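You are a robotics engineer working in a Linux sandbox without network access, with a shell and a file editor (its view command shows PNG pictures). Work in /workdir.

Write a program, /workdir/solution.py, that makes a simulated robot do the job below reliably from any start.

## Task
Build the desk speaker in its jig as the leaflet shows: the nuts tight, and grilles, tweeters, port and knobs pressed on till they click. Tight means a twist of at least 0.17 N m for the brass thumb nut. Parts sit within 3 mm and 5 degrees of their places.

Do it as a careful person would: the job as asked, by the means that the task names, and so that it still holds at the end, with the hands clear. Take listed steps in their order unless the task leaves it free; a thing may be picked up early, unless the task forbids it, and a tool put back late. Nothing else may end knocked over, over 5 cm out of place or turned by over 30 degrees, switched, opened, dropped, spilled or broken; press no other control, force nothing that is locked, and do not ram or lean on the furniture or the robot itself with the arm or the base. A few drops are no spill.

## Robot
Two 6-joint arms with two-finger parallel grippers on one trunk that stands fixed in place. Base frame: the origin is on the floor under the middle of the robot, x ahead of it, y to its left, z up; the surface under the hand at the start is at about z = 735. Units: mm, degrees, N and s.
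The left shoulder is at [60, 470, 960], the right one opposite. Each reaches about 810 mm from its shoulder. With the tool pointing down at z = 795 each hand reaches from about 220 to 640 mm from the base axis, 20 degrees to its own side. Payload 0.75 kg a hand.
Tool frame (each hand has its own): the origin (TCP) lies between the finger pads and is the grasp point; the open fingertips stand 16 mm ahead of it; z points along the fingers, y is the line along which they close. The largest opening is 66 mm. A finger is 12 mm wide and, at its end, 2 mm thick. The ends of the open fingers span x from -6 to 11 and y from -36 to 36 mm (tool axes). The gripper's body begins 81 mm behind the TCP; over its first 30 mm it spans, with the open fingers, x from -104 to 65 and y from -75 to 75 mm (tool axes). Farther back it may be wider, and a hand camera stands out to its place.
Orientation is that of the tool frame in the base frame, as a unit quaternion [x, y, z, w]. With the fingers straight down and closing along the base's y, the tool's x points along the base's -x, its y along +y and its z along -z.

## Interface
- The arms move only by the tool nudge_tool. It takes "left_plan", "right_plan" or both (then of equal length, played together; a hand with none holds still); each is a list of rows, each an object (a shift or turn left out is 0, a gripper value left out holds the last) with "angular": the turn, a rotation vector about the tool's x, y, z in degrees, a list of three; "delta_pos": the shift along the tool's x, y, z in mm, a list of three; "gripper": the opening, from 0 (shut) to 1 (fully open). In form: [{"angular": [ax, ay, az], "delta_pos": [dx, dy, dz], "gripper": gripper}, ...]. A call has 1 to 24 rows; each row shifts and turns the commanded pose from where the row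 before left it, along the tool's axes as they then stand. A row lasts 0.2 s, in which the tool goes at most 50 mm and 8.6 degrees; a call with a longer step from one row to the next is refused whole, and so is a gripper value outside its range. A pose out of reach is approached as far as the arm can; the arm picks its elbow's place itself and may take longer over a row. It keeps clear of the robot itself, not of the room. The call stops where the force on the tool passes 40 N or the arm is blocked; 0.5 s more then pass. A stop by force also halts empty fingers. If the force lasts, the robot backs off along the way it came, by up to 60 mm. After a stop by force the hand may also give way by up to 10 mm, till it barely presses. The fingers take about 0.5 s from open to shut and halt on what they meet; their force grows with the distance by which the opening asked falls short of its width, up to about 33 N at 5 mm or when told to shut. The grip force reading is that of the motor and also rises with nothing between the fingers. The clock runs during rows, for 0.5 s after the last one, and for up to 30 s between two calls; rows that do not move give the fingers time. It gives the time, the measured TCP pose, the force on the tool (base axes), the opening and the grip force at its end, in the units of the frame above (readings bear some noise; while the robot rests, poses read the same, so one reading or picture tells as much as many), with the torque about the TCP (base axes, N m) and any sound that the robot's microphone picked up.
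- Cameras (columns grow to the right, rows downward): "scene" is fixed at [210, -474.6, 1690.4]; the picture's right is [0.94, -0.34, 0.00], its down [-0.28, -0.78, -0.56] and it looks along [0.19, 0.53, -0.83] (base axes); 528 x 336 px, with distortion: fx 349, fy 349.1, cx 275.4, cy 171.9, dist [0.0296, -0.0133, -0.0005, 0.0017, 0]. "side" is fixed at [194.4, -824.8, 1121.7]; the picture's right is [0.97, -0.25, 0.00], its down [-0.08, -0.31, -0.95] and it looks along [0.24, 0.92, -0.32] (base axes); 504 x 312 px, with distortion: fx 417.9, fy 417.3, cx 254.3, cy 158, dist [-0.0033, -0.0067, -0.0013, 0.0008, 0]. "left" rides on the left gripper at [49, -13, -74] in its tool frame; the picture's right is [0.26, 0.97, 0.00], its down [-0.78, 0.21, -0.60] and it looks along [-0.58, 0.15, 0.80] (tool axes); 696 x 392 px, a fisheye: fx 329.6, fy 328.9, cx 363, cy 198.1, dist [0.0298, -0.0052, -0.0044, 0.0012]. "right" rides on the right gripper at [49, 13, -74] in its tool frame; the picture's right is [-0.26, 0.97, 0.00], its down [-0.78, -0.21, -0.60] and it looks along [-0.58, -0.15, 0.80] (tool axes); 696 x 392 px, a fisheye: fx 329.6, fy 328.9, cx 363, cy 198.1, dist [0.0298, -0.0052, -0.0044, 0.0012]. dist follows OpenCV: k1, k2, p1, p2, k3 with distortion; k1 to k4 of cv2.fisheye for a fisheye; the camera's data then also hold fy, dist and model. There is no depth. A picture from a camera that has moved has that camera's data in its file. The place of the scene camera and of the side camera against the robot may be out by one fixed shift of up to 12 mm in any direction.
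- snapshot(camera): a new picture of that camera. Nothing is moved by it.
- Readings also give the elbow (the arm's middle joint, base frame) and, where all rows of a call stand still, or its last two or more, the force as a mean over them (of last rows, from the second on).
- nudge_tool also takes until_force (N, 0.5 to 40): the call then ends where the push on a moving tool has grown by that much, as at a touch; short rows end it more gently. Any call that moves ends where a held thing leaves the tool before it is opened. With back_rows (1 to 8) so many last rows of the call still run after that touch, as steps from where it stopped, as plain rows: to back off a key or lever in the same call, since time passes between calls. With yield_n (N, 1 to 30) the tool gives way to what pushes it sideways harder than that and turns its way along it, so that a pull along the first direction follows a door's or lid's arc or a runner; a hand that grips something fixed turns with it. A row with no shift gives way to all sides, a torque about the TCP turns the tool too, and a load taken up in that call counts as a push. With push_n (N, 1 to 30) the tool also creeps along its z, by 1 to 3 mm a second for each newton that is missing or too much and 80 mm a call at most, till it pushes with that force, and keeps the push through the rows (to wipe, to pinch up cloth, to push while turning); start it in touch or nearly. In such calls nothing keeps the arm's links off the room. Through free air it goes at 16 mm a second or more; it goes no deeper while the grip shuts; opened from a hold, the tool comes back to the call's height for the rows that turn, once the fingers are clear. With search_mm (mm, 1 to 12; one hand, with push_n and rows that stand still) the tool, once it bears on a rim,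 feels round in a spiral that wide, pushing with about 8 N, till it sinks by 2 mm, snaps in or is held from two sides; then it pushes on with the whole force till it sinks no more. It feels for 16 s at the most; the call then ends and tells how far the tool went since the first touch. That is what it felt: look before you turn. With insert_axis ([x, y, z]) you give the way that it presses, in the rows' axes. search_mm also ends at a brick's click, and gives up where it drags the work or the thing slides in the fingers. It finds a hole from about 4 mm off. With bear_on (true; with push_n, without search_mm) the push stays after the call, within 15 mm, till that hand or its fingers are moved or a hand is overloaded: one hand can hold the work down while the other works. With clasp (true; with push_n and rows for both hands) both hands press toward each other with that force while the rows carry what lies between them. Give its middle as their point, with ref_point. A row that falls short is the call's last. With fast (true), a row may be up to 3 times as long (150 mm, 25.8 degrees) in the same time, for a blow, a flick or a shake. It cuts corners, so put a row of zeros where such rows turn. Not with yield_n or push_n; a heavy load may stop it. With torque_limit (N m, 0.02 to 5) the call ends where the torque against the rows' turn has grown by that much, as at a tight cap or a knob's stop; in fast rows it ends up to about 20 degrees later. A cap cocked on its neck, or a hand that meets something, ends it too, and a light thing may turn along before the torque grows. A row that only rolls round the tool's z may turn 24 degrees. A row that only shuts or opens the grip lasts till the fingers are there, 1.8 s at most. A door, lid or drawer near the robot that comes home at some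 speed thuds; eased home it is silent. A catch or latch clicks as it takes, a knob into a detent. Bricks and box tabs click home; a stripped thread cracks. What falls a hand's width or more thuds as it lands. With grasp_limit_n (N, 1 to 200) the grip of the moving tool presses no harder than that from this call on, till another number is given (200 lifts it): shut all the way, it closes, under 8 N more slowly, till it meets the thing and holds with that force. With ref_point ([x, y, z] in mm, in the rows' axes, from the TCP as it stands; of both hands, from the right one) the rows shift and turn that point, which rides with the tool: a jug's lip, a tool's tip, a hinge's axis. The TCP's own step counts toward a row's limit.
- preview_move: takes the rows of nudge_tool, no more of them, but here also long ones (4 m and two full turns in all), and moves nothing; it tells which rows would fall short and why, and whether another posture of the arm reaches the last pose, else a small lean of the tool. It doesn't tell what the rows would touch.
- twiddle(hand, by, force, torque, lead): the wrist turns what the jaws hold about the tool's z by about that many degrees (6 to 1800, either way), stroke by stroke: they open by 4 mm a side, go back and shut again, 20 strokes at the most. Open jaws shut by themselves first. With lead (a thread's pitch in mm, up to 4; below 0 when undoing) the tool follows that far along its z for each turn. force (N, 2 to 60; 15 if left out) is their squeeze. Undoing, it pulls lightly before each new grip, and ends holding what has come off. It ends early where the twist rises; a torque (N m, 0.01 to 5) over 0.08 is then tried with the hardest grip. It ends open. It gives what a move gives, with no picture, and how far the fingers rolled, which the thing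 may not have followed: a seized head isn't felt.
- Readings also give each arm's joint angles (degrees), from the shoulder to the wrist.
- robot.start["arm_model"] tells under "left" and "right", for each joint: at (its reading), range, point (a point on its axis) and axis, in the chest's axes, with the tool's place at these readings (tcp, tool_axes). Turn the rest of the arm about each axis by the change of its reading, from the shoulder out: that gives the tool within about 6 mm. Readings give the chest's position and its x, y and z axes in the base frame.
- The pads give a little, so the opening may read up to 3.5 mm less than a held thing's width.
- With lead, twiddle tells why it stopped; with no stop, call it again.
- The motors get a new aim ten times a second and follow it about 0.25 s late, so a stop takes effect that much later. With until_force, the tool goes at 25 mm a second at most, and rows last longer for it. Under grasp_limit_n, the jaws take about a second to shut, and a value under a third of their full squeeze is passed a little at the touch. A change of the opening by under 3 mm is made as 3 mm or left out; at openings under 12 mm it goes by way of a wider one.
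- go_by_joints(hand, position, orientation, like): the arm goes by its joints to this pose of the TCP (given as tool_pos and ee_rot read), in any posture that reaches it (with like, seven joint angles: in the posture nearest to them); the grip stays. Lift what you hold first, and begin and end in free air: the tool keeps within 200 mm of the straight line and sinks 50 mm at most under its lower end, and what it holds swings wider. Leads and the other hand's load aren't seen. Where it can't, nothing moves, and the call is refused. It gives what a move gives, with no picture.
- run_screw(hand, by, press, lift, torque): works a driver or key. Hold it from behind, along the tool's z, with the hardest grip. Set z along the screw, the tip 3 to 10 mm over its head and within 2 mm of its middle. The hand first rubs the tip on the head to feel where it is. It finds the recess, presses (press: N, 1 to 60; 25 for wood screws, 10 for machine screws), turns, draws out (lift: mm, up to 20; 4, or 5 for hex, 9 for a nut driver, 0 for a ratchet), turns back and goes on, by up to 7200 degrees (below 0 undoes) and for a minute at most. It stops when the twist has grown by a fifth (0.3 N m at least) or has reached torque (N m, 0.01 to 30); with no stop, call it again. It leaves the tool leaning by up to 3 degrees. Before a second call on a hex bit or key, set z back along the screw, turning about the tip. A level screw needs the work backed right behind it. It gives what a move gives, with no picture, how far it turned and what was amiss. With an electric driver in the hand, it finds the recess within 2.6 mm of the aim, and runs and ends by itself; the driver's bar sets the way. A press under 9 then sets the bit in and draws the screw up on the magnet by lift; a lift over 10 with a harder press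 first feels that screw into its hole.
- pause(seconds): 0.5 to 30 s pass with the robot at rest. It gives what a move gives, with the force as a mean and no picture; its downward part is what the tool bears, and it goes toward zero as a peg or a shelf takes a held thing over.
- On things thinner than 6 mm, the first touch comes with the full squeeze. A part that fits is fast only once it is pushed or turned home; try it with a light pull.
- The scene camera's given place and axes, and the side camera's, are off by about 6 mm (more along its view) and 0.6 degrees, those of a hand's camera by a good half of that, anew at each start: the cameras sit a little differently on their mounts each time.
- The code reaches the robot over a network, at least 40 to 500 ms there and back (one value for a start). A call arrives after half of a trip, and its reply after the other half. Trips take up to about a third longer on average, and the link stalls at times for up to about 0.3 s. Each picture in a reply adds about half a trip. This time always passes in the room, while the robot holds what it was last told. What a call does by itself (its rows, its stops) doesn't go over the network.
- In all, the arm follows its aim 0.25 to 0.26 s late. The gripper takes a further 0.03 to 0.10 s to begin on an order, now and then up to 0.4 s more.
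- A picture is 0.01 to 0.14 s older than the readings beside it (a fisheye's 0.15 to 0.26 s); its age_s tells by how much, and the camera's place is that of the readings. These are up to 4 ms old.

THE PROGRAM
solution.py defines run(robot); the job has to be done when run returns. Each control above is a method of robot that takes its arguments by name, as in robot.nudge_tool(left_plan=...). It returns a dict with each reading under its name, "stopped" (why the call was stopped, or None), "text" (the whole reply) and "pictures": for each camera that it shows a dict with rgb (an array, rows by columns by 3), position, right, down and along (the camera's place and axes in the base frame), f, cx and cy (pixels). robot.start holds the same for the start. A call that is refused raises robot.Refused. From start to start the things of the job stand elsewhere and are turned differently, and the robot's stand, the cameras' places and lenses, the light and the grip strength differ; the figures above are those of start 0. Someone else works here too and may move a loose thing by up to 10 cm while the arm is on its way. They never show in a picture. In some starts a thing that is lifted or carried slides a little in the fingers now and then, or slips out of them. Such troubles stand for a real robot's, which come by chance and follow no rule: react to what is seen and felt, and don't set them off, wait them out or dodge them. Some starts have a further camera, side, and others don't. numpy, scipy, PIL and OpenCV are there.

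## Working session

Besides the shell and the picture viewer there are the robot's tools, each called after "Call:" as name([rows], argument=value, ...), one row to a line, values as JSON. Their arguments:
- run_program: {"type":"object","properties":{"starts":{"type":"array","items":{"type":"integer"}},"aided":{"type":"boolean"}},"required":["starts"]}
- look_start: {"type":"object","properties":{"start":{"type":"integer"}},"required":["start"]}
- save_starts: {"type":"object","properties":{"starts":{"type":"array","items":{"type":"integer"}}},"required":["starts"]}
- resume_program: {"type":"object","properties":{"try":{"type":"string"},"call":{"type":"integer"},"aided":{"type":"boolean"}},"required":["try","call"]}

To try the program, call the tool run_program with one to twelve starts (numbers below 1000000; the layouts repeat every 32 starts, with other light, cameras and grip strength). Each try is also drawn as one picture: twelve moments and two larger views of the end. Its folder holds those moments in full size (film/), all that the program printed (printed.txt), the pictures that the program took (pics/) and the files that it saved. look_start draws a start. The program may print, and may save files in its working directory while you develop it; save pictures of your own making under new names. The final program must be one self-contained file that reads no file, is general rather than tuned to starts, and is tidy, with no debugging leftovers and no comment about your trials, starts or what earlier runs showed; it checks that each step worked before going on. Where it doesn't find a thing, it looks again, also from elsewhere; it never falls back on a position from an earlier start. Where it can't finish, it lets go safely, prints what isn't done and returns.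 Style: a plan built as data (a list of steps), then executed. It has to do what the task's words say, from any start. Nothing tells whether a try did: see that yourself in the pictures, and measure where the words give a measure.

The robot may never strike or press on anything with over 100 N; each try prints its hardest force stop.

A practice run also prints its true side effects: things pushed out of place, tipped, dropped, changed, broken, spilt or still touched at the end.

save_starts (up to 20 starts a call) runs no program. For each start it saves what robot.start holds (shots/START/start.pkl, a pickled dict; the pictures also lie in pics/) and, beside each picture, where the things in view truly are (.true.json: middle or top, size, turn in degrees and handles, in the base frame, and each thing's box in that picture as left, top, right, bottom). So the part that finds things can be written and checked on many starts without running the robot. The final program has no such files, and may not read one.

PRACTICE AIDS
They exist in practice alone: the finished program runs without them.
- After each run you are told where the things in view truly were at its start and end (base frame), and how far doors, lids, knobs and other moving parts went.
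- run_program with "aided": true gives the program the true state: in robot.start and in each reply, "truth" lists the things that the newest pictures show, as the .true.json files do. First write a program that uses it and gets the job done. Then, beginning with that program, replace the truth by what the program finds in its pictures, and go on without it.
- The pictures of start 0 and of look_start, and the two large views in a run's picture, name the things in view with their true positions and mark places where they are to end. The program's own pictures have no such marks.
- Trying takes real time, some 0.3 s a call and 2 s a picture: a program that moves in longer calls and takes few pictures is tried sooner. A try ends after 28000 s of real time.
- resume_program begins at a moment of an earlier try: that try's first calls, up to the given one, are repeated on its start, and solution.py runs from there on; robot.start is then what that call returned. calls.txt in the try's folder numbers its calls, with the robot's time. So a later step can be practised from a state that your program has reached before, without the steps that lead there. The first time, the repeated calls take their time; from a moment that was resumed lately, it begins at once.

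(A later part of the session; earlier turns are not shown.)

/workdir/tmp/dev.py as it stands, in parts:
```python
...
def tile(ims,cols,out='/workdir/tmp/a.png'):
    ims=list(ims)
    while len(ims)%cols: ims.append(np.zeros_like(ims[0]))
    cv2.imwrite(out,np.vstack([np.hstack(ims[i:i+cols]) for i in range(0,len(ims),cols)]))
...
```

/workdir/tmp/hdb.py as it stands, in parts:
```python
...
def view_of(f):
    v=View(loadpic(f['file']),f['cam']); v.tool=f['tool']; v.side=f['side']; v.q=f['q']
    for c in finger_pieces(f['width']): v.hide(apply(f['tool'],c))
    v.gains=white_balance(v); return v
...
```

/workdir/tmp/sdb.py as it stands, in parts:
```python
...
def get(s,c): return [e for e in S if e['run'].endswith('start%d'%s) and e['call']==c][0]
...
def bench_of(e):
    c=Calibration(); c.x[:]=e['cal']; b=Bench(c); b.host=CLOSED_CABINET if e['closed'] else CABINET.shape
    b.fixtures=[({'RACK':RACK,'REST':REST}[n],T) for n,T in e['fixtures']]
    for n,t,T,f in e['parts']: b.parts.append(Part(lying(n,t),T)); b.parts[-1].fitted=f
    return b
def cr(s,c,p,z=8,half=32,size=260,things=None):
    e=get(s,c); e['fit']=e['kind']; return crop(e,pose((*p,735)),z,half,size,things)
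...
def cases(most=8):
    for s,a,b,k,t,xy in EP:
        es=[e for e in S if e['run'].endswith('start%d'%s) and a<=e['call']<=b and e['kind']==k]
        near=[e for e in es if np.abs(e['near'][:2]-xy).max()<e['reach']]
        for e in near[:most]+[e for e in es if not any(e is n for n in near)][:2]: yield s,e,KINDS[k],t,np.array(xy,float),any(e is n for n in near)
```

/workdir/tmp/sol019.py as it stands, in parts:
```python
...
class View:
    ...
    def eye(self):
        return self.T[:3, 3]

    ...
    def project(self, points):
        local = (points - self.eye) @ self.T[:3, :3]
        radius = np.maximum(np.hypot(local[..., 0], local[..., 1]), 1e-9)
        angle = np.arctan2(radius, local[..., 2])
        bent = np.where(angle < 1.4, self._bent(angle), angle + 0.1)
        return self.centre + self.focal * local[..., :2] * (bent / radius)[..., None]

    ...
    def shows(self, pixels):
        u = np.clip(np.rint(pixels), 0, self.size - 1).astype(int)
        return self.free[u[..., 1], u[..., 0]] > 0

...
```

```bash
cd /workdir; cat src/l_work.py
```

```text
# ---------------------------------------------------------------------------------------------
# Fixing the parts
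# ---------------------------------------------------------------------------------------------

GRIP_PRESSES, TIP_PRESSES = (11, 17), (14, 22, 28, 33)
THREAD_LEAD, THREAD_BEGINS = 0.85, 6.1
FREE_STROKE, MOST_DRIFT, FIRST_TURN_FORCE = 5.0, 2.5, 4.0
IDLE_TWIST, BEARING_TWIST = 0.06, 0.1
# The twist is read with some scatter: a nut is tight once one reading has reached the first of these, or two the second, ...
TIGHT_TWISTS = (0.35, 0.3, 0.27, 0.25, 0.23, 0.22, 0.21, 0.2)
FIRM_SQUEEZE = 14
SLOT_AIMS = (0, 2, -2, 4, -4)
FAR_END_LOW = pose(R=rot_y(1))  # pushed near its other end, a divider can't jam that way round
PAD_TOP, PAD_GAP, PAD_SLACKS = 23.5, 49.5, (1.2, 1.3, 1.5, 1.7, 2.0, 2.4, 2.8)
SWEEP_SPEED = 6.0
MOST_TRIES, MOST_SWEEPS = 12, 5


def sits(kind, seat, T, slack, most_turn=5.0):
    """Whether a part at T counts as in its seat, as far as one picture can tell."""
    twist = twist_between(seat, T, apply(seat, kind.middle))
    aside, turn, tilt = (np.linalg.norm(twist[axes]) for axes in ([0, 1], [3, 4, 5], [3, 4]))
    return aside < slack and abs(twist[2]) < 3.7 and turn < most_turn and np.radians(tilt) * kind.radius < 5


def tight(twists):
    return any(twist >= least for twist, least in zip(sorted(twists, reverse=True), TIGHT_TWISTS))


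class Builder(Handler):
    def set_down(self, part, step):
        self.see_held(self.arms.look(self.hold.side), part)
        target = self.bench.cabinet @ step.seat
        self.feed(target, -3.5, (4, 40))
        target = self.felt(target)
        self.let_go(part)
        part.T = target

    def tip_down(self, part, step):
        self.feed(self.bench.cabinet @ step.seat, -2.0, (4, 40))
        self.let_go(part)

    def sweep(self, part, step):
        """Lowers the amplifier into the lane and pushes along it, as long as the hand keeps up."""
        arms, side, cabinet = self.arms, self.hold.side, self.bench.cabinet
        self.see_held(arms.look(side), part)
        if not self.feed(cabinet @ step.release, SWEEP_HEIGHT, (18, RIM + 20)):
            raise Trouble("it does not get down behind the cabinet")
        runs = np.linspace(0, step.length, int(step.length / SWEEP_SPEED) + 2)[1:]
        for stage in np.array_split(runs, len(runs) // 7 + 1):
            poses = [cabinet @ step.along(run, SWEEP_HEIGHT) for run in stage]
            ran = arms.play(Motion(arms, side).through([T @ self.hold.G for T in poses]).rest(1))
            lag = step.way * (poses[-1] - self.held)[1, 3]
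            trace("sweep", stage[-1], twist_between(poses[-1], self.held, poses[-1][:3, 3]), arms.reply[side + "_force"])
            if not ran or lag > SWEEP_GAP:
                break
        self.carry(shifted(self.held, -SWEEP_GAP * step.way * cabinet[:3, 1]), 2 * CREEP, rest=0)
        arms.rise(side, 30)

    def find_seated(self, part, step, hold):
        """Looks at a part that has been let go. Gives its seat's pose and its own as they show."""
        part.T, hold.G = self.bench.cabinet @ step.seat, hold.planned
        seen = self.see_seated(self.look_over(part, hold), part, step.seat)
        if seen is None:
            raise Lost("it is not in its seat")
        return seen

    def check(self, part, step, hold):
        if not sits(part.kind, *self.find_seated(part, step, hold), step.slack):
            raise Trouble("it sits askew")

    def leave(self, part, step):
        """Lets the part go, and makes sure that it sits in its seat."""
        hold = self.hold
        self.let_go(part)
        self.check(part, step, hold)

    def lay_in(self, part, step):
        self.insert(part, step)
        self.leave(part, step)

    def bed_down(self, part, step):
        """Lays a pad in. Nothing guides it, so it is shifted by its top till it lies true."""
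        hold, lean, allowance = self.hold, step.release[:3, :3], np.zeros(3)
        cramped = np.clip((abs(hold.pitch) - 14) / 10, 0, 1)  # slanting fingers are wider between the walls
        aimed = self.insert(part, step)
        self.settle(aimed)
        host = self.see_host(self.arms.look(hold.side))
        if host and distance(host.T @ step.release, aimed) < 7:
            self.settle(shifted(aimed, (host.T @ step.release - aimed)[:3, 3] * (1, 1, 0)))
        self.let_go(part)
        for count, slack in enumerate(PAD_SLACKS):
            seat, T = self.find_seated(part, step, hold)
            if sits(PAD, seat, T, max(slack, 2.4 * cramped), 3.5):
                return
            allowance -= (count > 0) * np.clip((T - seat)[:3, 3], -3, 3) * (0.5, 0.5, 0)
            hold.G = lifted(hold.planned, PAD_TOP + cramped - hold.grip.point[2])
            goal = turned(T @ hold.G, lean, apply(T @ hold.G, TIP))
            self.close_in(hold.side, lifted(goal, 14), PAD_GAP - 1.5 * cramped)
            if self.grasp(part, hold, goal):
                self.arms.rise(hold.side, 4.5, CREEP)
                self.settle(shifted(seat, allowance) @ pose((0, 0, 4.5), lean))
                self.let_go(part)
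            elif cramped:
                break
        self.check(part, step, hold)

    def enter_slots(self, part, step, aimed):
        """Gets a divider's ends into their slots, the near one first. Gives how many are in, and the seat's pose."""
        target = self.dip(part, step, aimed)
        if target is None:
            return 0, aimed
        if not self.feed(target, step.entry - 17):
            return 1, target
        self.see_swing(self.arms.look(self.hold.side), part, target @ inv(step.seat))
        far_end = apply(inv(target) @ self.held, -step.slant.corner)
        trace("far end", far_end)
        return 1 + (far_end[2] < step.entry - 9), target

    def slide_in(self, part, step):
        """Slides a divider down its slots. After a catch it is levelled anew, and aimed otherwise."""
        hold, catches = self.hold, [0, 0]
        for _ in range(2 * len(SLOT_AIMS) - 1):
            aimed = self.line_up(part, step)
            near, far = (SLOT_AIMS[count % len(SLOT_AIMS)] for count in catches)
            aim = turned(pose((-1.5 * (catches[1] % 2), near, 0)), rot_z(np.degrees(far / part.kind.size[0])), step.slant.corner)
            ends, target = self.enter_slots(part, step, aimed @ aim)
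            if ends == 2:
                self.work_down(part.kind, target @ FAR_END_LOW, -2.0, 8, (8, step.entry - 22))
                trace("slide from", self.height_over(target))
                return self.leave(part, step)
            catches[ends] += 1
            trace("catches", catches)
            self.back_out(aimed, step)
            self.square(part)
            self.travel(hold.side, step.approach(self.bench.cabinet) @ hold.G, part)
        raise Trouble("it does not go in")

    def push_on_rim(self, part, side, top, corner):
        """Presses with a corner of the fingertips, from a pose of the hand. Tells whether something snapped."""
        arms, snaps = self.arms, self.arms.snaps
        self.close_in(side, lifted(top, 5), part.kind.rim)
        arms.go(side, lifted(top, -2.5), CREEP, rest=1)
        trace("on top", twist_between(top, arms.tool(side), apply(top, corner)), arms.width(side))
        if arms.snaps == snaps:
            arms.press(side, TIP_PRESSES, corner)
        arms.rise(side, 15)
        return arms.snaps > snaps

    def click_in(self, part, step):
        """Pushes the part home in the grip, or else with the fingertips on its rim, toward where that stands higher."""
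        arms, hold, snaps = self.arms, self.hold, self.arms.snaps
        self.insert(part, step)
        R, middle = arms.tool(hold.side)[:3, :3], apply(self.held, part.kind.level * UP)
        corner = TIP + np.array([TIP_HALF_WIDTH * np.clip(-R[2, 0] / 0.1, -1, 1), 0, 0])
        if arms.snaps == snaps:
            arms.press(hold.side, GRIP_PRESSES, self.foot)
        self.let_go(part)
        if arms.snaps > snaps:
            return
        for count in range(3):
            seat, T = self.find_seated(part, step, hold)
            if count == 2 or distance(seat, T) > 6 or (T - seat)[2, 3] > step.entry - 2:
                break
            along = unit(R[:, 0] * (1, 1, 0))
            high = np.clip(-50 * (T - seat)[:3, 2] @ along, -6, 6) * along
            if self.push_on_rim(part, hold.side, pose(middle + high - R @ corner, R), corner):
                return
        raise Trouble("it does not click")

    def swing(self, motion, T, start, end, force=NO_FORCE):
        """Adds the rows that turn the hand clockwise about a nut at T, from one angle to another."""
        def path(s):
            return T @ upright(0, 0, 0, -start - s * (end - start)) @ self.hold.G
        speed = 22 - 0.2 * abs(self.hold.pitch)
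        return motion.through(sum(paced(path, TRAVEL, speed), []), force, self.foot)

    def stroke(self, T, start, force, squeeze):
        """Turns the nut at T from an angle to the stroke's end. Gives its axis as it has drawn the hand aside, or None."""
        arms, side, before = self.arms, self.hold.side, self.held
        across = unit(arms.tool(side)[:3, 1] * (1, 1, 0))
        motion = self.swing(Motion(arms, side, True).grip(0), T, start, self.hold.stroke, -force * UP)
        ran = arms.play(motion.rest(2), grasp_limit_n=squeeze)
        drawn, along, turn = (self.held - before)[:3, 3], np.cross(across, UP), np.radians(self.hold.stroke)
        trace("stroke", (T - self.bench.cabinet)[2, 3] - FACE, arms.twist(side), drawn, arms.width(side))
        if not ran or start or self.missed:
            return None
        off = drawn @ along / (1 - np.cos(turn))
        return before[:3, 3] + off * along + (drawn @ across - off * np.sin(turn)) * across

    def find_stud(self, part, step):
        """Sets the nut on its stud and rubs it about till the stud holds it, or the thread's jolt stops the arm.

        Gives its seat's pose as seen."""
        arms, side = self.arms, self.hold.side
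        for _ in range(3):
            target = self.line_up(part, step)
            arms.unload(side)
            self.settle(lifted(target, step.entry + 2.5))
            if arms.anchored[side]:
                self.feed(target, 3.0)
            trace("dropped", twist_between(target, self.held, target[:3, 3]), arms.width(side))
            if any(stroke < FREE_STROKE for _, stroke in self.rubbing(target, 0, LANES)) or not arms.anchored[side]:
                if self.missed or self.height_over(target) < step.entry + 6:
                    return target
            self.back_out(target, step)
            if self.missed:
                raise Lost("it slipped out of the fingers")
        raise Trouble("it does not get on its stud")

    def regrip(self, T, angle):
        """Opens the fingers and turns them back round the nut, by way of the free air after a stop or a miss."""
        arms, side, opening = self.arms, self.hold.side, self.hold.grip.width + PICK_SLACK
        if arms.anchored[side] and not self.missed:
            arms.play(self.swing(Motion(arms, side, True).grip(opening), T, angle, 0).rest(2))
            if arms.anchored[side] and abs(self.height_over(T)) < 3.5:
                return
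        arms.play(Motion(arms, side).grip(opening))
        arms.rise(side, 20)
        arms.anchor(side, anew=True)
        self.carry(lifted(T, 20), TRAVEL)
        self.carry(T, 2 * CREEP, rest=3)

    def tighten(self, T, idle):
        """Turns the nut on by small steps in the hardest grip, as long as it may be bearing and the fingers stay on it.

        idle: the twist that the wrist reads on a free nut. Gives the angle, and the twists beyond that."""
        arms, side, stroke = self.arms, self.hold.side, self.hold.stroke
        for squeeze in (NUT.squeeze, FULL_SQUEEZE):
            arms.play(Motion(arms, side).grip(0), grasp_limit_n=squeeze)
        angle, twists, gripped = 0.0, [0.0], self.held
        while arms.anchored[side] and angle < (stroke if max(twists) > BEARING_TWIST else min(50, stroke)):
            angle += 4 if twists[-1] > BEARING_TWIST else 10
            if arms.play(Motion(arms, side).to(T @ upright(0, 0, 0, -angle) @ self.hold.G).rest(1)) and not self.missed:
                twists.append(arms.twist(side) - idle)
            trace("tighten", angle, arms.twist(side) - idle, twist_between(T, self.held, T[:3, 3]), arms.width(side))
            gripped = self.held if angle <= 10 else gripped
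            if self.missed or tight(twists) or (max(twists) > BEARING_TWIST and distance(self.held, gripped) > MOST_DRIFT):
                break
        return angle, twists

    def nut_rise(self, part, seat, missed):
        """How much higher than thought the nut stands on its stud, as far as one picture is to be believed."""
        seen = self.see_seated(self.arms.look(self.hold.side), part, seat)
        if distance(*seen) > 7 if seen else missed:
            self.let_go(part)
            raise Lost("it has fallen off its stud")
        return 0.7 * (seen[1] - seen[0])[2, 3] if seen else 0

    def run_down(self, part, step, seat, height, angle=0, axes=()):
        """Turns the nut down stroke by stroke in a light grip. Near the end each stroke begins by tightening.

        angle: how far the hand is turned so far. axes: where the nut's axis has been felt."""
        arms, hold, side, stroke = self.arms, self.hold, self.hold.side, self.hold.stroke
        hold.G, idle, twists, axes = hold.planned, [IDLE_TWIST], [], list(axes)
        for count in range(5000 // stroke + 6):
            felt = np.median([axis for axis in axes if axis is not None] or [seat[:3, 3]], axis=0)
            centred, missed = shifted(seat, (felt - seat[:3, 3]) * min(1, stroke / 180) * (1, 1, 0)), self.missed
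            trace("centred", (centred - seat)[:2, 3])
            self.regrip(lifted(centred, height), angle)
            if missed or count % (450 // stroke) == 0:
                height += self.nut_rise(part, lifted(step.seat, height), missed)
            T, angle, latest = lifted(centred, np.clip(height, 0, step.entry)), 0, [0.0]
            if height < 2 or count * stroke > 2600 or missed:
                angle, latest = self.tighten(T, np.median(idle))
            twists += latest
            if tight(twists):
                return self.let_go(part)
            if angle < stroke and arms.anchored[side] and not self.missed and max(latest) < 1.6 * BEARING_TWIST:
                axes.append(self.stroke(T, angle, SCRUB_FORCE * (height > 5), FIRM_SQUEEZE if angle else NUT.squeeze))
                idle += [arms.twist(side)] * (axes[-1] is not None)
                angle = stroke
            height = max(0, height - THREAD_LEAD * angle / 360)
        self.let_go(part)
        raise Trouble("it does not get tight")

    def screw_on(self, part, step):
        """Puts the nut on its stud, gives it a first turn before the fingers open, and runs it down."""
        target, side = self.find_stud(part, step), self.hold.side
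        if not self.arms.anchored[side]:
            return self.run_down(part, step, target, THREAD_BEGINS)
        seat = self.felt(target)
        axis = self.stroke(lifted(seat, self.height_over(target)), 0, FIRST_TURN_FORCE, NUT.squeeze)
        self.run_down(part, step, seat, THREAD_BEGINS - 1, self.hold.stroke, [axis])

    def resume(self, part, step):
        """Goes on with a nut that stands on its stud already."""
        planner = Planner(self.bench, part)
        holds = planner.giving(planner.holds, step)
        if not holds:
            raise Trouble("the nut is out of reach")
        hold = min(holds, key=lambda hold: holds[hold][0])
        hold.G = hold.planned = holds[hold][1] @ hold.G
        seat, T = self.find_seated(part, step, hold)
        self.close_in(hold.side, lifted(seat, 30) @ hold.G, hold.grip.width + PICK_SLACK)
        host, self.hold = self.see_host(self.arms.look(hold.side), part), hold
        seat, height = host.T @ step.seat if host else seat, np.clip((T - seat)[2, 3], 0, THREAD_BEGINS)
        self.carry(lifted(seat, height), 2 * CREEP)
        self.run_down(part, step, seat, height)

    def choose(self, step, parts):
        """The part that suits a step best, and its first carry."""
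        seat = self.bench.cabinet @ step.seat
        part, leg = min(((part, Planner(self.bench, part).first_leg(step)) for part in parts),
                        key=lambda pair: pair[1].cost + distance(pair[0].T, seat) / 300)
        if leg.hold is None:
            raise Trouble(f"the {step.kind.name} is out of reach")
        trace("LEG", step.kind.name, leg.cost, leg.step.finish, leg.hold.side, leg.hold.pitch, leg.hold.stroke, part.T[:3, 3],
              yaw_and_tilt(part.T @ leg.first_turn @ leg.hold.G)[0], (self.bench.cabinet @ leg.step.seat)[:3, 3],
              yaw_and_tilt(self.bench.cabinet @ leg.step.release @ leg.last_turn @ leg.hold.G)[0])
        return part, leg

    def put_back(self, part, T):
        """Takes the held part back to where it was picked up."""
        self.travel(self.hold.side, lifted(T, 25) @ self.hold.planned, part)
        self.see_held(self.arms.look(self.hold.side), part)
        tipped = twist_between(T, self.held, T[:3, 3])[3:] * part.kind.round
        self.work_down(part.kind, turned(T, rot(tipped / 2), T[:3, 3]), -3.5, 7)
        self.let_go(part)
        part.T = T

    def put_down(self):
        """Lowers what a hand may still hold till it rests, and lets it go there."""
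        if self.hold:
            self.feed(shifted(self.held, -self.height_over(upright(0, 0, TABLE)) * UP), -3.5)
            hold, self.hold = self.hold, None
            self.open_and_rise(hold.side, hold.grip.width + RELEASE_SLACK, 40)

    def attempt(self, part, leg):
        """One carry. A part that doesn't go in, or has served as a tool, is put back."""
        self.pick(part, leg)
        source = part.T @ inv(leg.last_turn)
        try:
            self.travel(leg.hold.side, leg.step.approach(self.bench.cabinet) @ leg.hold.G, part)
            getattr(self, leg.step.finish)(part, leg.step)
        except Lost:
            raise
        except Trouble:
            if self.hold:
                self.bench.awkward.append(self.bench.cabinet @ leg.step.release @ leg.hold.planned)
                self.put_back(part, source)
            raise
        if self.hold:
            self.put_back(part, source)

    def recover(self, part, kind):
        """Finds a part again that is no longer where, or how, it was thought to be."""
        near = (self.held if self.hold else part.T)[:3, 3]
        if self.hold and self.arms.gripped[self.hold.side]:
            with suppress(Lost):
                self.put_down()
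        self.hold = None
        self.bench.parts.remove(part)
        return self.look_for(kind, near)

    def perform(self, step):
        """Does a step, trying again with the same part where something goes wrong. Gives the part."""
        parts, self.bench.awkward = self.bench.loose(step.kind) or [self.look_for(step.kind)], []
        for _ in range(MOST_TRIES):
            part, leg = self.choose(step, parts)
            lost = part.kind is not step.kind
            try:
                if part.kind is NUT and distance(part.T, self.bench.cabinet @ step.seat) < 4:
                    self.resume(part, step)
                    return part
                self.attempt(part, leg)
                if leg.step is step:
                    return part
            except Trouble as trouble:
                trace("LOST" if isinstance(trouble, Lost) else "TROUBLE", step.kind.name, trouble)
                lost = lost or isinstance(trouble, Lost) or self.hold
            parts = [self.recover(part, step.kind) if lost else part]
        raise Trouble(f"the {step.kind.name} could not be brought to its place")

    def prepare(self, plan):
        """Bares the battery, and sweeps out what lies behind the cabinet, where the fingers would not get at them."""
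        bench = self.bench
        if step := uncovering(bench):
            self.perform(step)
            bench.find_parts([self.look_along(side) for side in SIDES])
        for _ in range(MOST_SWEEPS):
            step = best_sweep(bench, plan)
            if step is None:
                break
            trace("SWEEP", step.way, yaw_of(step.seat), step.seat[:2, 3], step.length, [(part.kind.name, T[:2, 3].round().tolist()) for part, T in step.loads.items()])
            self.perform(step)
            bench.parts = [part for part in bench.parts if part not in step.loads]
            bench.find_parts([self.look_along(side) for side in SIDES])
        self.bench.awkward = []

    def fit(self, step):
        self.bench.mark_fitted(self.perform(step), step.seat)

    def withdraw(self):
        """Takes both hands clear."""
        with suppress(Trouble):
            self.put_down()
        for side in SIDES:
            with suppress(Trouble):
                self.travel(side, parking(side), rest=0)
```

```bash
cd /workdir/tmp; cat sdb.py; echo -----; cat s3.py; echo ----; cat ed.py; echo ---; cat devtail.py
```

```text
from hdb import *
S=[e for f in sorted(glob.glob('/workdir/tmp/stray_019*.pkl')) for e in pickle.load(open(f,'rb'))]
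def get(s,c): return [e for e in S if e['run'].endswith('start%d'%s) and e['call']==c][0]
def lying(name,tilt): k=KINDS[name.split()[-1]]; return [x for x in [k]+TOPPLED.get(k,[]) if x.tilt==tilt][0] if tilt else k
def bench_of(e):
    c=Calibration(); c.x[:]=e['cal']; b=Bench(c); b.host=CLOSED_CABINET if e['closed'] else CABINET.shape
    b.fixtures=[({'RACK':RACK,'REST':REST}[n],T) for n,T in e['fixtures']]
    for n,t,T,f in e['parts']: b.parts.append(Part(lying(n,t),T)); b.parts[-1].fitted=f
    return b
def cr(s,c,p,z=8,half=32,size=260,things=None):
    e=get(s,c); e['fit']=e['kind']; return crop(e,pose((*p,735)),z,half,size,things)
# start, first call, last call, kind, tilt, xy
EP=[(4,45,65,'knob',90,(305,-10)),(4,89,92,'knob',0,(284,-150)),(4,108,241,'port',180,(322,-48)),(4,257,380,'driver',65,(380,-39)),
(7,34,183,'driver',0,(391,18)),(17,34,37,'driver',65,(426,11)),(17,57,60,'driver',0,(371,-197)),(17,76,79,'grille',0,(430,13)),(17,98,101,'grille',180,(340,102)),
(17,118,247,'knob',None,(0,0)),(17,264,267,'tweeter',180,(350,11)),(17,286,289,'tweeter',66,(346,207)),(17,305,312,'tweeter',0,(343,183)),(17,329,440,'port',81,(431,41)),
(23,36,199,'nut',35,(337,-61)),(23,220,223,'tweeter',180,(272,-65)),(23,242,245,'tweeter',66,(313,-133)),(23,260,267,'tweeter',0,(267,-157)),(23,281,290,'knob',0,(242,-11)),(23,305,313,'knob',90,(320,-139)),(23,330,334,'knob',0,(317,-138)),(23,349,420,'port',81,(313,18)),
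(26,35,62,'driver',0,(432,59)),(26,79,82,'grille',180,(307,58)),(26,100,109,'tweeter',0,(394,51)),(26,125,195,'nut',0,(361,-63)),(26,212,230,'knob',90,(319,286)),(26,249,253,'knob',0,(391,120)),(26,270,276,'port',81,(358,-104)),(26,296,299,'port',81,(321,-137)),(26,315,320,'port',0,(341,-122)),
(9,25,37,'amplifier',0,(599,72)),(19,31,40,'amplifier',0,(359,236)),(28,49,52,'amplifier',0,(376,61))]
def cases(most=8):
    for s,a,b,k,t,xy in EP:
        es=[e for e in S if e['run'].endswith('start%d'%s) and a<=e['call']<=b and e['kind']==k]
        near=[e for e in es if np.abs(e['near'][:2]-xy).max()<e['reach']]
        for e in near[:most]+[e for e in es if not any(e is n for n in near)][:2]: yield s,e,KINDS[k],t,np.array(xy,float),any(e is n for n in near)
-----
from sdb import *
for s,e,kind,t,xy,near in cases(5):
    if not near or t in(None,35) or not kind.round: continue
    v=view_of(e); b=bench_of(e); things=b.things(); L=lying(kind.name,t); best=None
    if not v.shows(v.project(np.array([[*xy,745.]])))[0]: continue
    out=''
    for zl in (1.5,5):
        starts=[upright(*xy,735,y) for y in range(0,1 if L.round else 360,15)]
        starts.sort(key=lambda T:-max([x[0] for x in v.best_shifts(L.shape,T,16,())],default=0))
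        fits=[v.search(L.shape,T,[8,8,zl,.3,.3,.01 if L.round else 10],None,16,()) for T in starts[:4]]
        f=max(fits,key=lambda f:f.share*likeness(v,L.shape,f.T)[0]); like,ins=likeness(v,L.shape,f.T,things)
        out+=' | sh %.2f n%3d like %.2f in %.2f z%5.1f'%(f.share,f.count,like,ins,f.T[2,3]-735)
    print('%2d %3d %-8s%3d d%3d'%(s,e['call'],kind.name,t,np.linalg.norm(v.eye-f.T[:3,3])),out)
----
def sub(f,a,b):
    f='/workdir/src/'+f+'.py'; s=open(f).read(); assert s.count(a)==1,(f,a,s.count(a)); open(f,'w').write(s.replace(a,b))
def block(f,a,b,new):
    f='/workdir/src/'+f+'.py'; s=open(f).read(); assert s.count(a)==1,(f,a,s.count(a)); i=s.index(a); j=s.index(b,i+1) if b else len(s); open(f,'w').write(s[:i]+new+s[j:])
---


# ---- development only ----
import pickle as _pickle, traceback as _traceback, time as _time
np.set_printoptions(suppress=True, precision=2, linewidth=250)
_LOG, _STATE = [], {"calls": 0, "time": 0.0, "file": None}


def _short(x):
    if isinstance(x, (float, np.floating)): return "%.2f" % x
    if isinstance(x, np.ndarray): return "[" + " ".join("%.1f" % v if abs(v) >= 10 else "%.2f" % v for v in x.ravel()) + "]"
    if isinstance(x, tuple): return "(" + " ".join(map(_short, x)) + ")"
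    return str(x)


def trace(*a):
    if _STATE["file"] is None: _STATE["file"] = open("trace.txt", "w")
    print("%d %.0fs" % (_STATE["calls"], _STATE["time"]), *map(_short, a), file=_STATE["file"], flush=True)


def trace_fit(tag, view, things, others=()):
    im = (255 * (np.clip(view.image, 0, 255) / 255.) ** .8 * np.where(view.free, 1, .8)[..., None]).astype(np.uint8)[..., ::-1]
    z = cv2.warpAffine(im, np.array([[2, 0, 0], [0, 2, 0]], float), (1392, 784), flags=cv2.INTER_CUBIC)
    for sh, T in things:
        rows, st = sh.seen(view, T, [o for o in others if o[1] is not T], most=5000)
        if not len(rows): continue
        px, n = view.normals(apply(T, rows[:, :3]), rows[:, 3:6] @ T[:3, :3].T); off, m = view.edge_offsets(px, n, st, 2)
        for p, o, k in zip(px, off, m):
            cv2.circle(z, tuple(np.rint(p * 32).astype(int)), 18, (0, 255, 0) if abs(o) < 1 and k > .02 else (255, 0, 255), -1, cv2.LINE_AA, 4)
    cv2.imwrite("o%04d_%s.jpg" % (_STATE["calls"], tag), z, [cv2.IMWRITE_JPEG_QUALITY, 85])
    _LOG.append(dict(fit=tag, call=_STATE["calls"], side=view.side, q=view.q, cam=view.T, tool=view.tool, poses=[T for _, T in things]))


class _Proxy:
    def __init__(self, robot):
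        self._robot, self.start, self.Refused = robot, robot.start, robot.Refused
        _LOG.append(dict(start=self._slim(robot.start)))

    @staticmethod
    def _slim(r):
        r = dict(r)
        if r.get("pictures"): r["pictures"] = {c: {k: v for k, v in p.items() if k != "rgb"} for c, p in r["pictures"].items()}
        return r

    def __getattr__(self, name):
        def call(**kw):
            _STATE["calls"] += 1
            if _STATE["time"] > _STATE.get("limit", 2750): raise RuntimeError("time limit")
            try: r = getattr(self._robot, name)(**kw)
            except self.Refused as e:
                trace("REFUSED", name, str(e)[:200]); _LOG.append(dict(name=name, kw=kw, refused=str(e))); raise
            _STATE["time"] = r.get("time", _STATE["time"])
            _LOG.append(dict(name=name, kw=kw, reply=self._slim(r)))
            odd = [l for l in r["text"].split("\n") if l and not (l.startswith(("left_", "right_", "chest", "time", "stops so far")) or "joints allow" in l)]
            if name != "snapshot" and (odd or r.get("stopped")): trace("SAID", name, r.get("stopped"), " | ".join(odd)[:420])
            return r
        return call


_FULL = list(PLAN)


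def _variant_short():
    _STATE["limit"] = 900


def _variant_drop():
    _STATE["limit"], _STATE["drop"] = 1000, True


def _drop_test(builder):
    arms, bench = builder.arms, builder.bench
    rng = np.random.default_rng(int(sum(arms.robot.start["left_tool_pos"])))
    kinds = [NUT, DRIVER, GRILLE, PORT, TWEETER, KNOB]
    for kind in [kinds[i] for i in rng.permutation(6)]:
        try:
            options = []
            for part in bench.loose(kind):
                planner = Planner(bench, part)
                taking, places = planner.taking(planner.holds, part.T), [T for T in planner.free_places() if T[0, 3] > TRUNK_FRONT + 85][:5]
                for hold in shortlist(taking):
                    for T, yaw, pitch in product(places, range(-90, 91, 30), (70, 55, 40)):
                        U = pose(T[:3, 3] + 75 * UP, pointing(yaw, pitch))
                        options.append((taking[hold][0] + posture_cost(hold.side, U, *planner.limits[hold.side]) + 0.1 * abs(pitch - hold.pitch - 65)
                                        + planner.relief.penalty(apply(U, hand_points(hold.side, 66))), part, hold, taking[hold][1], U, pitch))
            cost, part, hold, turn, U, pitch = min(options, key=lambda o: o[0])
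            trace("DROP", kind.name, cost, hold.side, hold.pitch, pitch, U[:3, 3])
            builder.pick(part, Leg(0, hold, None, turn, pose()))
            builder.travel(hold.side, U, part)
            arms.unload(hold.side)
            arms.play(Motion(arms, hold.side).grip(66).rest(8))
            part = builder.recover(part, kind)
            for _ in range(4):
                if part.kind is kind: break
                try: builder.attempt(*builder.choose(Step(kind, (0, 0, 0)), [part]))
                except Trouble as trouble: trace("TROUBLE", kind.name, trouble)
                part = builder.recover(part, kind)
            trace("RESULT", part.kind.name, part.T[:3, 3])
        except (Trouble, ValueError) as trouble:
            trace("FAILED", kind.name, trouble)
            with suppress(Trouble): builder.put_down()


def _run(robot):
    builder = Builder(robot)
    builder.survey()
    if _STATE.get("drop"): return _drop_test(builder)
    try: builder.prepare(_FULL)
    except Trouble as trouble:
        print(trouble); trace("FAILED prepare", trouble)
        with suppress(Trouble): builder.put_down()
    for step in PLAN:
        try:
            builder.fit(step)
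        except Trouble as trouble:
            print(trouble); trace("FAILED", step.kind.name, trouble)
            with suppress(Trouble): builder.put_down()
    builder.withdraw()


def run(robot):
    global PLAN
    key = tuple(round(v) for v in robot.start["left_tool_pos"])
    near = [k for k in _STEPS if np.abs(np.subtract(k, key)).max() < 3] or [k for k in _STEPS if k == (0, 0, 0)]
    if near:
        PLAN = [PLAN[i] for i in _STEPS[near[0]][0]]
        for name in _STEPS[near[0]][1]: globals()['_variant_' + name]()
    began = _time.time()
    try: _run(_Proxy(robot))
    except Exception: print(_traceback.format_exc()[-900:])
    finally:
        print("robot %.0f s, real %.0f s, %d calls" % (_STATE["time"], _time.time() - began, _STATE["calls"]))
        _pickle.dump(_LOG, open("log.pkl", "wb"))
```

```bash
cd /workdir/tmp; cat hdb.py | head -50; cat > s5.py <<'E'
from sdb import *
L=[(17,76,(430,13)),(17,79,(430,13)),(17,98,(340,102)),(17,101,(340,102)),(26,79,(307,58)),(26,82,(307,58)),(4,92,(284,-150)),(23,284,(242,-11)),(4,48,(305,-10)),(23,308,(320,-139)),(17,267,(350,11)),(23,223,(272,-65))]
out=[]
for s,c,p in L:
    try: out.append(cr(s,c,p,half=45))
    except Exception as x: print(s,c,x)
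tile(out,4) if 0 else None
import dev
print(dev.tile.__code__.co_varnames)
rows=[np.hstack(out[i:i+4]) for i in range(0,len(out)-len(out)%4,4)]
cv2.imwrite('a.png',np.vstack(rows))
E
python s5.py
```

```text
"""database of fits with prior and truth"""
from dev import *
import os,re
KINDS={k.name:k for k in (BATTERY,AMPLIFIER,DIVIDER,PAD,BAFFLE,NUT,DRIVER,GRILLE,TWEETER,PORT,KNOB)}
NAMES.update(port='port',knob='knob')
def nums(s): return np.array([float(x) for x in re.findall(r'-?\d+\.?\d*',s)])
def db(run):
    L=pickle.load(open(f'/workdir/runs/{run}/log.pkl','rb'))
    files=sorted((f for f in glob.glob(f'/workdir/runs/{run}/pics/*.png') if not os.path.basename(f).startswith('000')),key=lambda f:int(os.path.basename(f).split('_')[0]))
    tr={}; legs=[]
    for l in open(f'/workdir/runs/{run}/trace.txt'):
        w=l.split()
        if len(w)<3 or not w[0].isdigit(): continue
        if w[2] in('sight','held','seated') and w[3]!='toppled': tr[(int(w[0]),w[2])]=(w[3],nums(' '.join(w[4:])))
        if w[2]=='LEG': legs.append((int(w[0]),w[3],w[5],w[6],int(w[7])))
    k=-1; out=[]; width={}; truth=[]; lastleg=None
    for l in L:
        if l.get('name')=='snapshot' and 'reply' in l: k+=1
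        if 'reply' in l:
            width.update({h:l['reply'][h+'_width'] for h in SIDES if h+'_width' in l['reply']}); truth=l['reply'].get('truth',truth)
        if 'fit' in l:
            f=dict(l,run=run,file=files[k],width=width[l['side']],truth=truth)
            if (l['call'],l['fit']) in tr:
                f['name'],n=tr[(l['call'],l['fit'])]; f['n']=n; kind=KINDS[f['name']]; T=l['poses'][0]
                f['leg']=([(0,'','set_down','',0)]+[g for g in legs if g[0]<l['call']])[-1]
                c=apply(T,kind.middle); cands=[t for t in truth if NAMES[kind.name] in t['name'] and np.linalg.norm(np.array(t['centre'])-c)<40]
                f['true']=min(cands,key=lambda t:np.linalg.norm(np.array(t['centre'])-c)) if cands else None
                if l['fit']=='held':
                    f['slid']=n[8]>n[0]+.12; tw=np.kron(np.eye(2),l['tool'][:3,:3])@(n[9:15] if f['slid'] else n[2:8]); pads=apply(l['tool'],PINCH)
                    f['prior']=turned(shifted(T,-tw[:3]),rot(tw[3:]).T,pads); f['first']=f['leg']!=lastleg; lastleg=f['leg']
            out.append(f)
    return out
def view_of(f):
    v=View(loadpic(f['file']),f['cam']); v.tool=f['tool']; v.side=f['side']; v.q=f['q']
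    for c in finger_pieces(f['width']): v.hide(apply(f['tool'],c))
    v.gains=white_balance(v); return v
def crop(f,T,z,half,size=330,things=None,label=''):
    v=view_of(f); c=v.project(apply(T,(0,0,z))); r=max(12,half*329/np.linalg.norm(apply(T,(0,0,z))-v.eye)); s=size/2/r
    if things: im=overlay(v,things,s,(c[0]-r,c[1]-r,c[0]+r+1,c[1]+r+1))[:size,:size]
    else:
        im=(255*(loadpic(f['file'])['rgb']/255.)**.75).astype(np.uint8)[...,::-1]
        im=cv2.warpAffine(im,np.array([[s,0,-(c[0]-r)*s],[0,s,-(c[1]-r)*s]]),(size,size),flags=cv2.INTER_CUBIC)
    im=np.ascontiguousarray(im); cv2.putText(im,'%s %d %s %s'%(f['run'][4:].replace('start',''),f['call'],f['fit'],label),(3,12),0,.42,(0,255,255),1); return im
def runs(n): return sorted((os.path.basename(d) for d in glob.glob(f'/workdir/runs/{n}_start*') if os.path.isdir(d)),key=lambda r:int(r.split('start')[1]))
def alldb(n):
    p=f'/workdir/tmp/db{n}.pkl'
    if not os.path.exists(p): pickle.dump([f for r in runs(n) for f in db(r)],open(p,'wb'))
    return pickle.load(open(p,'rb'))
23 308 list index out of range
('ims', 'cols', 'out', 'i')
```

View /workdir/tmp/a.png

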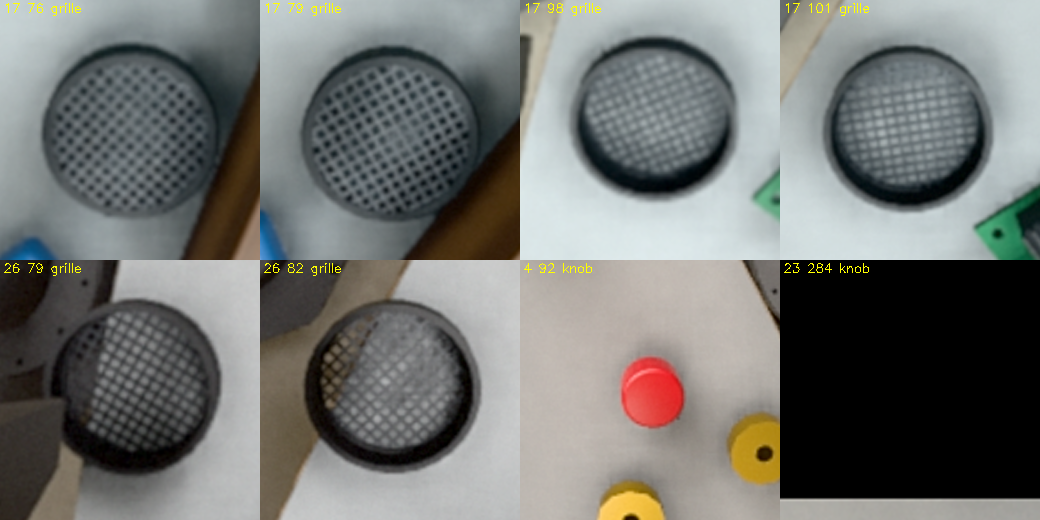

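```bash
cd /workdir/tmp; cat > s4.py <<'E'
from sdb import *
import sys,time,dev,hdb
from multiprocessing import Pool
C=list(cases(int(os.environ.get('M',4))))
if len(sys.argv)>1: C=[c for c in C if c[2].name in sys.argv[1:]]
def one(i):
    s,e,kind,t,xy,near=C[i]; v=view_of(e); b=bench_of(e); t0=time.process_time()
    found=b.strays(v,kind,e['near'],e['reach']); dt=time.process_time()-t0
    shown=v.shows(v.project(np.array([[*xy,745.]])))[0] and near and t is not None
    good=[f for f in found if np.linalg.norm(f[2][:2,3]-xy)<22 and t is not None]; bad=[f for f in found if not any(f is g for g in good)]
    by={}
    for sc,l,T in good: by[l.tilt]=max(by.get(l.tilt,0),sc)
    fb=max(bad,key=lambda f:f[0],default=(0,kind,np.eye(4)))
    top=max(by,key=by.get,default=None)
    flag='' if not shown else 'MISS' if not by or by[top]<.42 else 'WRONG' if top!=t else 'ok'
    return '%2d %3d %-9s t%4s r%3d %-5s'%(s,e['call'],kind.name,t,e['reach'],flag)+' '.join('%d:%.2f'%kv for kv in sorted(by.items())).ljust(26)+' | false %.2f t%d %s  %.1fs'%(fb[0],fb[1].tilt,fb[2][:3,3].round().astype(int).tolist(),dt)
if __name__=='__main__':
    with Pool(2) as p:
        for r in p.imap(one,range(len(C))): print(r,flush=True)
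E
cat dev.py | head -30; grep -n "TOPPLED\|\.tilt" ../src/*.py | grep -v "^../src/d_models\|^../src/h_bench"
```

```text
import sys,glob,pickle,json,time
for f in sorted(glob.glob('/workdir/src/[a-z]_*.py')): exec(compile(open(f).read(),f,'exec'))
np.set_printoptions(suppress=True,precision=2,linewidth=200)
def loadpic(f):
    p=json.load(open(f.replace('.png','.json')))
    p={k:(np.array(v) if isinstance(v,list) else v) for k,v in p.items()}
    p['rgb']=cv2.imread(f)[...,::-1].copy(); return p
def campose(p): return pose(p['position'],Rotation.from_matrix(np.array([p['right'],p['down'],p['along']]).T).as_matrix())
def overlay(view,things,s=2,box=None,others=(),gamma=.8,rgb=None):
    im=view.image if rgb is None else rgb
    im=(255*(np.clip(im,0,255)/255.)**gamma*np.where(view.free,1,.8)[...,None]).astype(np.uint8)[...,::-1]
    x0,y0,x1,y1=box or (0,0,*view.size)
    z=cv2.warpAffine(im,np.array([[s,0,-x0*s],[0,s,-y0*s]],float),(int((x1-x0)*s),int((y1-y0)*s)),flags=cv2.INTER_CUBIC)
    for i,(sh,T) in enumerate(things):
        rows,st=sh.seen(view,T,[t for j,t in enumerate(things) if j!=i]+list(others),most=5000)
        if not len(rows): continue
        px,n=view.normals(apply(T,rows[:,:3]),rows[:,3:6]@T[:3,:3].T); off,m=view.edge_offsets(px,n,st,2)
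        for p,o,k in zip(px,off,m): cv2.circle(z,tuple(np.rint((p-[x0,y0])*s*16).astype(int)),14,(0,255,0) if abs(o)<1 and k>.02 else (255,0,255),-1,cv2.LINE_AA,4)
    return z
def tile(ims,cols,out='/workdir/tmp/a.png'):
    ims=list(ims)
    while len(ims)%cols: ims.append(np.zeros_like(ims[0]))
    cv2.imwrite(out,np.vstack([np.hstack(ims[i:i+cols]) for i in range(0,len(ims),cols)]))
def trace(*a): print(*[np.round(x,2) if isinstance(x,(float,np.ndarray)) else x for x in a])
NAMES={'amplifier':'control amplifier','battery':'battery pack','divider':'ply divider','pad':'damping pad','baffle':'front baffle','nut':'brass thumb nut','driver':'full range driver','grille':'driver grille','tweeter':'small tweeter'}
def trace_fit(*a): pass
../src/i_plan.py:179:        wanted = min(kind.tilt - LEFT_TILT, TOPPLED_PITCHES[-1] - TOPPLED_PITCHES[0])
../src/i_plan.py:181:            room = {1: TOPPLED_PITCHES[-1] - hold.pitch, -1: hold.pitch - TOPPLED_PITCHES[0], 0: 0}[round(hold.G[1, 1])]
../src/i_plan.py:182:            raised = kind.shape.resting(kind.tilt - min(wanted, room)) @ inv(kind.shape.P)
../src/i_plan.py:193:        if self.kind.tilt:
../src/j_move.py:140:        trace("look for", kind.name, point, part and (part.kind.tilt, part.T[:3, 3], yaw_of(part.T)))
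../src/k_hand.py:81:            found = not (kind.round or kind.tilt) or self.sight(arms.look(side), part, 10, 2.0)
```

```bash
cd /workdir; cat src/i_plan.py
```

```text
# ---------------------------------------------------------------------------------------------
# Choosing how to hold a part, and by which way it gets to its place
# ---------------------------------------------------------------------------------------------

PICK_SLACK, RELEASE_SLACK = 11.0, 6.0
RELAY_COST, HOPELESS = 5.0, 40.0
LONGEST_STROKE, LEFT_TILT = 240, 8
BACKED_OFF = pose((15, 0, -70))
SHOULDER_MOUNT = (174.0, 362.0)  # it reaches so far ahead, from so far aside on
HAND_CORNERS = [(x, s * y, z) for x, y, z in ((76, 30, -85), (34, 75, -81), (-32, 75, -81), (-104, 25, -98)) for s in SIGNS]


class Slant:
    """A turn of a part about its lowest corner, with a shift that keeps that corner off the walls till it is so deep.

    righting: row by row, the shares of the turn and of the shift, and a swing to the side in degrees."""

    def __init__(self, corner, turn, shift, depth=0.0, righting=()):
        self.corner, self.turn, self.shift = (np.array(vector, float) for vector in (corner, turn, shift))
        self.depth, self.righting = depth, righting

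    def pose(self, turn=1.0, shift=1.0, swing=0.0):
        return shifted(turned(pose(), rot_z(swing) @ rot(turn * self.turn), self.corner), shift * self.shift)


SQUARE = Slant((0, 0, 0), (0, 0, 0), (0, 0, 0))


class Step:
    """A part and its seat in the cabinet's axes.

    entry: how far over the seat it may first touch. finish: how it is fixed there.
    release: how it lies in the seat when it is let go. slant: how it is held to get one corner in first.
    hover: where it is held for the first look, from its first touch. stop: another seat to change grip in.
    slack: how far aside of the seat it may show at the end."""

    def __init__(self, kind, seat, entry=0.0, finish="set_down", release=SQUARE, slant=SQUARE, hover=(0, 0, 9),
                 stop=None, slack=4.5):
        self.kind, self.entry, self.finish, self.slant, self.slack = kind, entry, finish, slant, slack
        self.seat, self.hover = pose(seat) if np.ndim(seat) == 1 else seat, np.array(hover, float)
        self.release = self.seat @ release.pose()
        self.stop = stop and Step(kind, stop, entry, finish, release, slant, hover)

    def approach(self, cabinet):
        return shifted(cabinet @ self.release @ self.slant.pose(), self.entry * UP + self.hover)


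class Hold:
    """A hand on a part. G is the tool's pose in the part's axes; stroke is how far it can turn the part in its seat."""

    def __init__(self, side, grip, turn):
        self.side, self.grip, self.pitch, self.stroke = side, grip, turn[1], 0
        self.G = self.planned = grip.tool(*turn)
        self.cost = grip.cost + 0.05 * max(self.pitch, -2 * self.pitch)


class Leg:
    """One carry, to a step's seat. At each end the part counts as turned within its symmetry as the hold needs."""

    def __init__(self, cost, hold=None, step=None, first_turn=None, last_turn=None):
        self.cost, self.hold, self.step, self.first_turn, self.last_turn = cost, hold, step, first_turn, last_turn


def posture_cost(side, T, longest, lowest):
    """What it counts against a pose that the arm is near its limits there."""
    spare = longest - stretch(side, T)
    x, y, _ = apply(T, HAND_CORNERS).T
    if spare < 2 or np.any((x < SHOULDER_MOUNT[0]) & (np.abs(y) > SHOULDER_MOUNT[1])):
        return np.inf
    _, lift, elbow, roll, bend, spin = joints_of(side, T)
    if lift > lowest or elbow > 165 or abs(roll) > 115 or not 24 < bend < 118 or abs(spin) > 158:
        return np.inf
    return max(0, 16 - spare) / 6 + max(0, lift - lowest + 5) / 3 + max(0, 50 - bend) / 12 + (spin / 110) ** 2


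def shortlist(table):
    """The two cheapest holds for each arm and pitch, the cheapest first."""
    holds = []
    for hold in sorted(table, key=lambda hold: table[hold][0]):
        if sum((other.side, other.pitch) == (hold.side, hold.pitch) for other in holds) < 2:
            holds.append(hold)
    return holds


class Planner:
    """Its tables give, for each hold that works at a place, the cost and the part's best turn for it."""

    def __init__(self, bench, part):
        self.bench, self.part, self.kind, self.relief = bench, part, part.kind, bench.relief(part)
        self.limits = {side: (bench.calibration.longest(side), bench.calibration.lowest(side)) for side in SIDES}
        self.turns = [upright(0, 0, 0, -yaw) for yaw in range(0, 360, self.kind.period)]
        self.holds = [Hold(side, grip, turn) for side in SIDES for grip in self.kind.grips for turn in grip.turns]

    def cost(self, hold, T, approach, slack, bound=np.inf):
        side, grasp = hold.side, T @ hold.G
        cost = posture_cost(side, approach @ hold.G, *self.limits[side]) + hold.cost
        if cost >= bound or any(np.isinf(posture_cost(side, U, *self.limits[side])) for U in (grasp, grasp @ BACKED_OFF)):
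            return np.inf
        for failed in self.bench.awkward:
            twist = twist_between(failed, grasp, failed[:3, 3])
            cost += 4 * np.exp(-np.sum(np.square(twist / (60, 60, 60, 20, 20, 20))))
        return cost + self.relief.penalty(apply(grasp, hand_points(side, min(FULL_OPENING, hold.grip.width + slack))))

    def table(self, holds, T, approach, slack):
        table = {}
        for hold in holds:
            for turn in self.turns:
                bound = table.get(hold, (np.inf,))[0]
                cost = self.cost(hold, T @ turn, approach @ turn, slack, bound)
                if cost < bound:
                    table[hold] = cost, turn
        return table

    def taking(self, holds, T):
        return self.table(holds, T, lifted(T, self.kind.height + 10), PICK_SLACK)

    def hardship(self, T):
        """The cost of the easiest way to take the part from a pose."""
        return min([HOPELESS] + [cost for cost, _ in self.taking(self.holds, T).values()])

    def giving(self, holds, step):
        cabinet = self.bench.cabinet
        if step.finish == "sweep":
            return self.sweeping(holds, [cabinet @ step.along(run, 0) for run in np.linspace(0, step.length, 20)])
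        if step.finish == "screw_on":
            return self.turning(holds, cabinet @ step.release, step.approach(cabinet))
        table = self.table(holds, cabinet @ step.release, step.approach(cabinet), RELEASE_SLACK)
        if step.finish == "bed_down":
            return {hold: (cost + max(0, abs(hold.pitch) - 14), turn) for hold, (cost, turn) in table.items()}
        return table

    def sweeping(self, holds, poses):
        """A sweep costs as much as its worst pose."""
        table = self.table(holds, poses[0], lifted(poses[0], RIM), 0)
        return {hold: (max([cost] + [self.cost(hold, T, T, 0) for T in poses]), turn) for hold, (cost, turn) in table.items()}

    def turning(self, holds, T, approach):
        """For a nut, the best turn is the one from which the hand can go on clockwise the farthest."""
        table = {}
        for hold in holds:
            costs = [self.cost(hold, T @ turn, approach @ turn, PICK_SLACK) for turn in self.turns] * 2
            spins = [joints_of(hold.side, T @ turn @ hold.G)[5] for turn in self.turns] * 2
            for first, turn in enumerate(self.turns):
                for last in range(first + 1, first + LONGEST_STROKE // self.kind.period + 1):
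                    if abs(spins[last] - spins[last - 1]) > 60:
                        break
                    stroke = (last - first) * self.kind.period
                    cost = max(costs[first:last + 1]) + 500 / stroke
                    if cost < table.get(hold, (np.inf,))[0]:
                        table[hold], hold.stroke = (cost, turn), stroke
        return table

    def free_places(self):
        """Free places on the table between the arms."""
        angle = np.linspace(0, 2 * np.pi, 24, False)
        disc = np.vstack([r * np.c_[np.cos(angle), np.sin(angle), 0 * angle] for r in np.linspace(0, self.kind.radius, 5)])
        places = []
        for aside, back in product(sorted(range(-200, 201, 20), key=abs), (190, 165, 140, 115)):
            T = upright(self.bench.cabinet[0, 3] - back, aside, TABLE)
            if all(distance(T, U) > 30 for U in places) and self.relief.depths(apply(T, disc))[-1] < 0:
                places.append(T)
        return places

    def stops(self, step):
        """Where the part may be put down for a while: a free seat, or a free place on the table."""
        cabinet = self.bench.cabinet
        seats = [stop for stop in [step.stop]
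                 if stop and all(distance(part.T, cabinet @ stop.seat) > 20 for part in self.bench.parts)]
        places = self.free_places()[:12] if self.kind.foot == TABLE else []
        return seats + [Step(self.kind, inv(cabinet) @ T @ upright(0, 0, 0, yaw), hover=(0, 0, 14))
                        for T in places for yaw in range(0, self.kind.period, 30)]

    def righting(self):
        """The carry to a free place that turns a toppled part the farthest toward its feet. It falls the rest of the way."""
        kind, taking, best = self.kind, self.taking(self.holds, self.part.T), Leg(np.inf)
        places = [T @ upright(0, 0, 0, yaw) for T in self.free_places()[::2] if T[0, 3] > TRUNK_FRONT + 75
                  for yaw in range(0, 360, 30)]
        wanted = min(kind.tilt - LEFT_TILT, TOPPLED_PITCHES[-1] - TOPPLED_PITCHES[0])
        for hold in shortlist(taking):
            room = {1: TOPPLED_PITCHES[-1] - hold.pitch, -1: hold.pitch - TOPPLED_PITCHES[0], 0: 0}[round(hold.G[1, 1])]
            raised = kind.shape.resting(kind.tilt - min(wanted, room)) @ inv(kind.shape.P)
            so_far = taking[hold][0] + 0.4 * max(0, wanted - room)
            for T in places:
                cost = so_far + self.cost(hold, T @ raised, lifted(T @ raised, 14), RELEASE_SLACK, best.cost - so_far)
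                if cost < best.cost:
                    step = Step(kind, inv(self.bench.cabinet) @ T @ raised, finish="tip_down", hover=(0, 0, 14))
                    best = Leg(cost, hold, step, taking[hold][1], pose())
        return best

    def first_leg(self, step):
        """The first carry of the best way to a step's seat, straight or by a stop where the grip is changed."""
        if self.kind.tilt:
            return self.righting()
        taking, giving = self.taking(self.holds, self.part.T), self.giving(self.holds, step)
        best = min((Leg(taking[hold][0] + giving[hold][0], hold, step, taking[hold][1], giving[hold][1])
                    for hold in taking if hold in giving), key=lambda leg: leg.cost, default=Leg(np.inf))
        first, second = shortlist(taking), shortlist(giving)
        if first and second and best.cost > taking[first[0]][0] + giving[second[0]][0] + RELAY_COST:
            for stop in self.stops(step):
                again = self.taking(second, self.bench.cabinet @ stop.seat)
                onward = RELAY_COST + min((again[hold][0] + giving[hold][0] for hold in again), default=np.inf)
                for hold, (cost, turn) in self.giving(first, stop).items():
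                    if taking[hold][0] + cost + onward < best.cost:
                        best = Leg(taking[hold][0] + cost + onward, hold, stop, taking[hold][1], turn)
        return best if best.cost < np.inf else Leg(np.inf)
```

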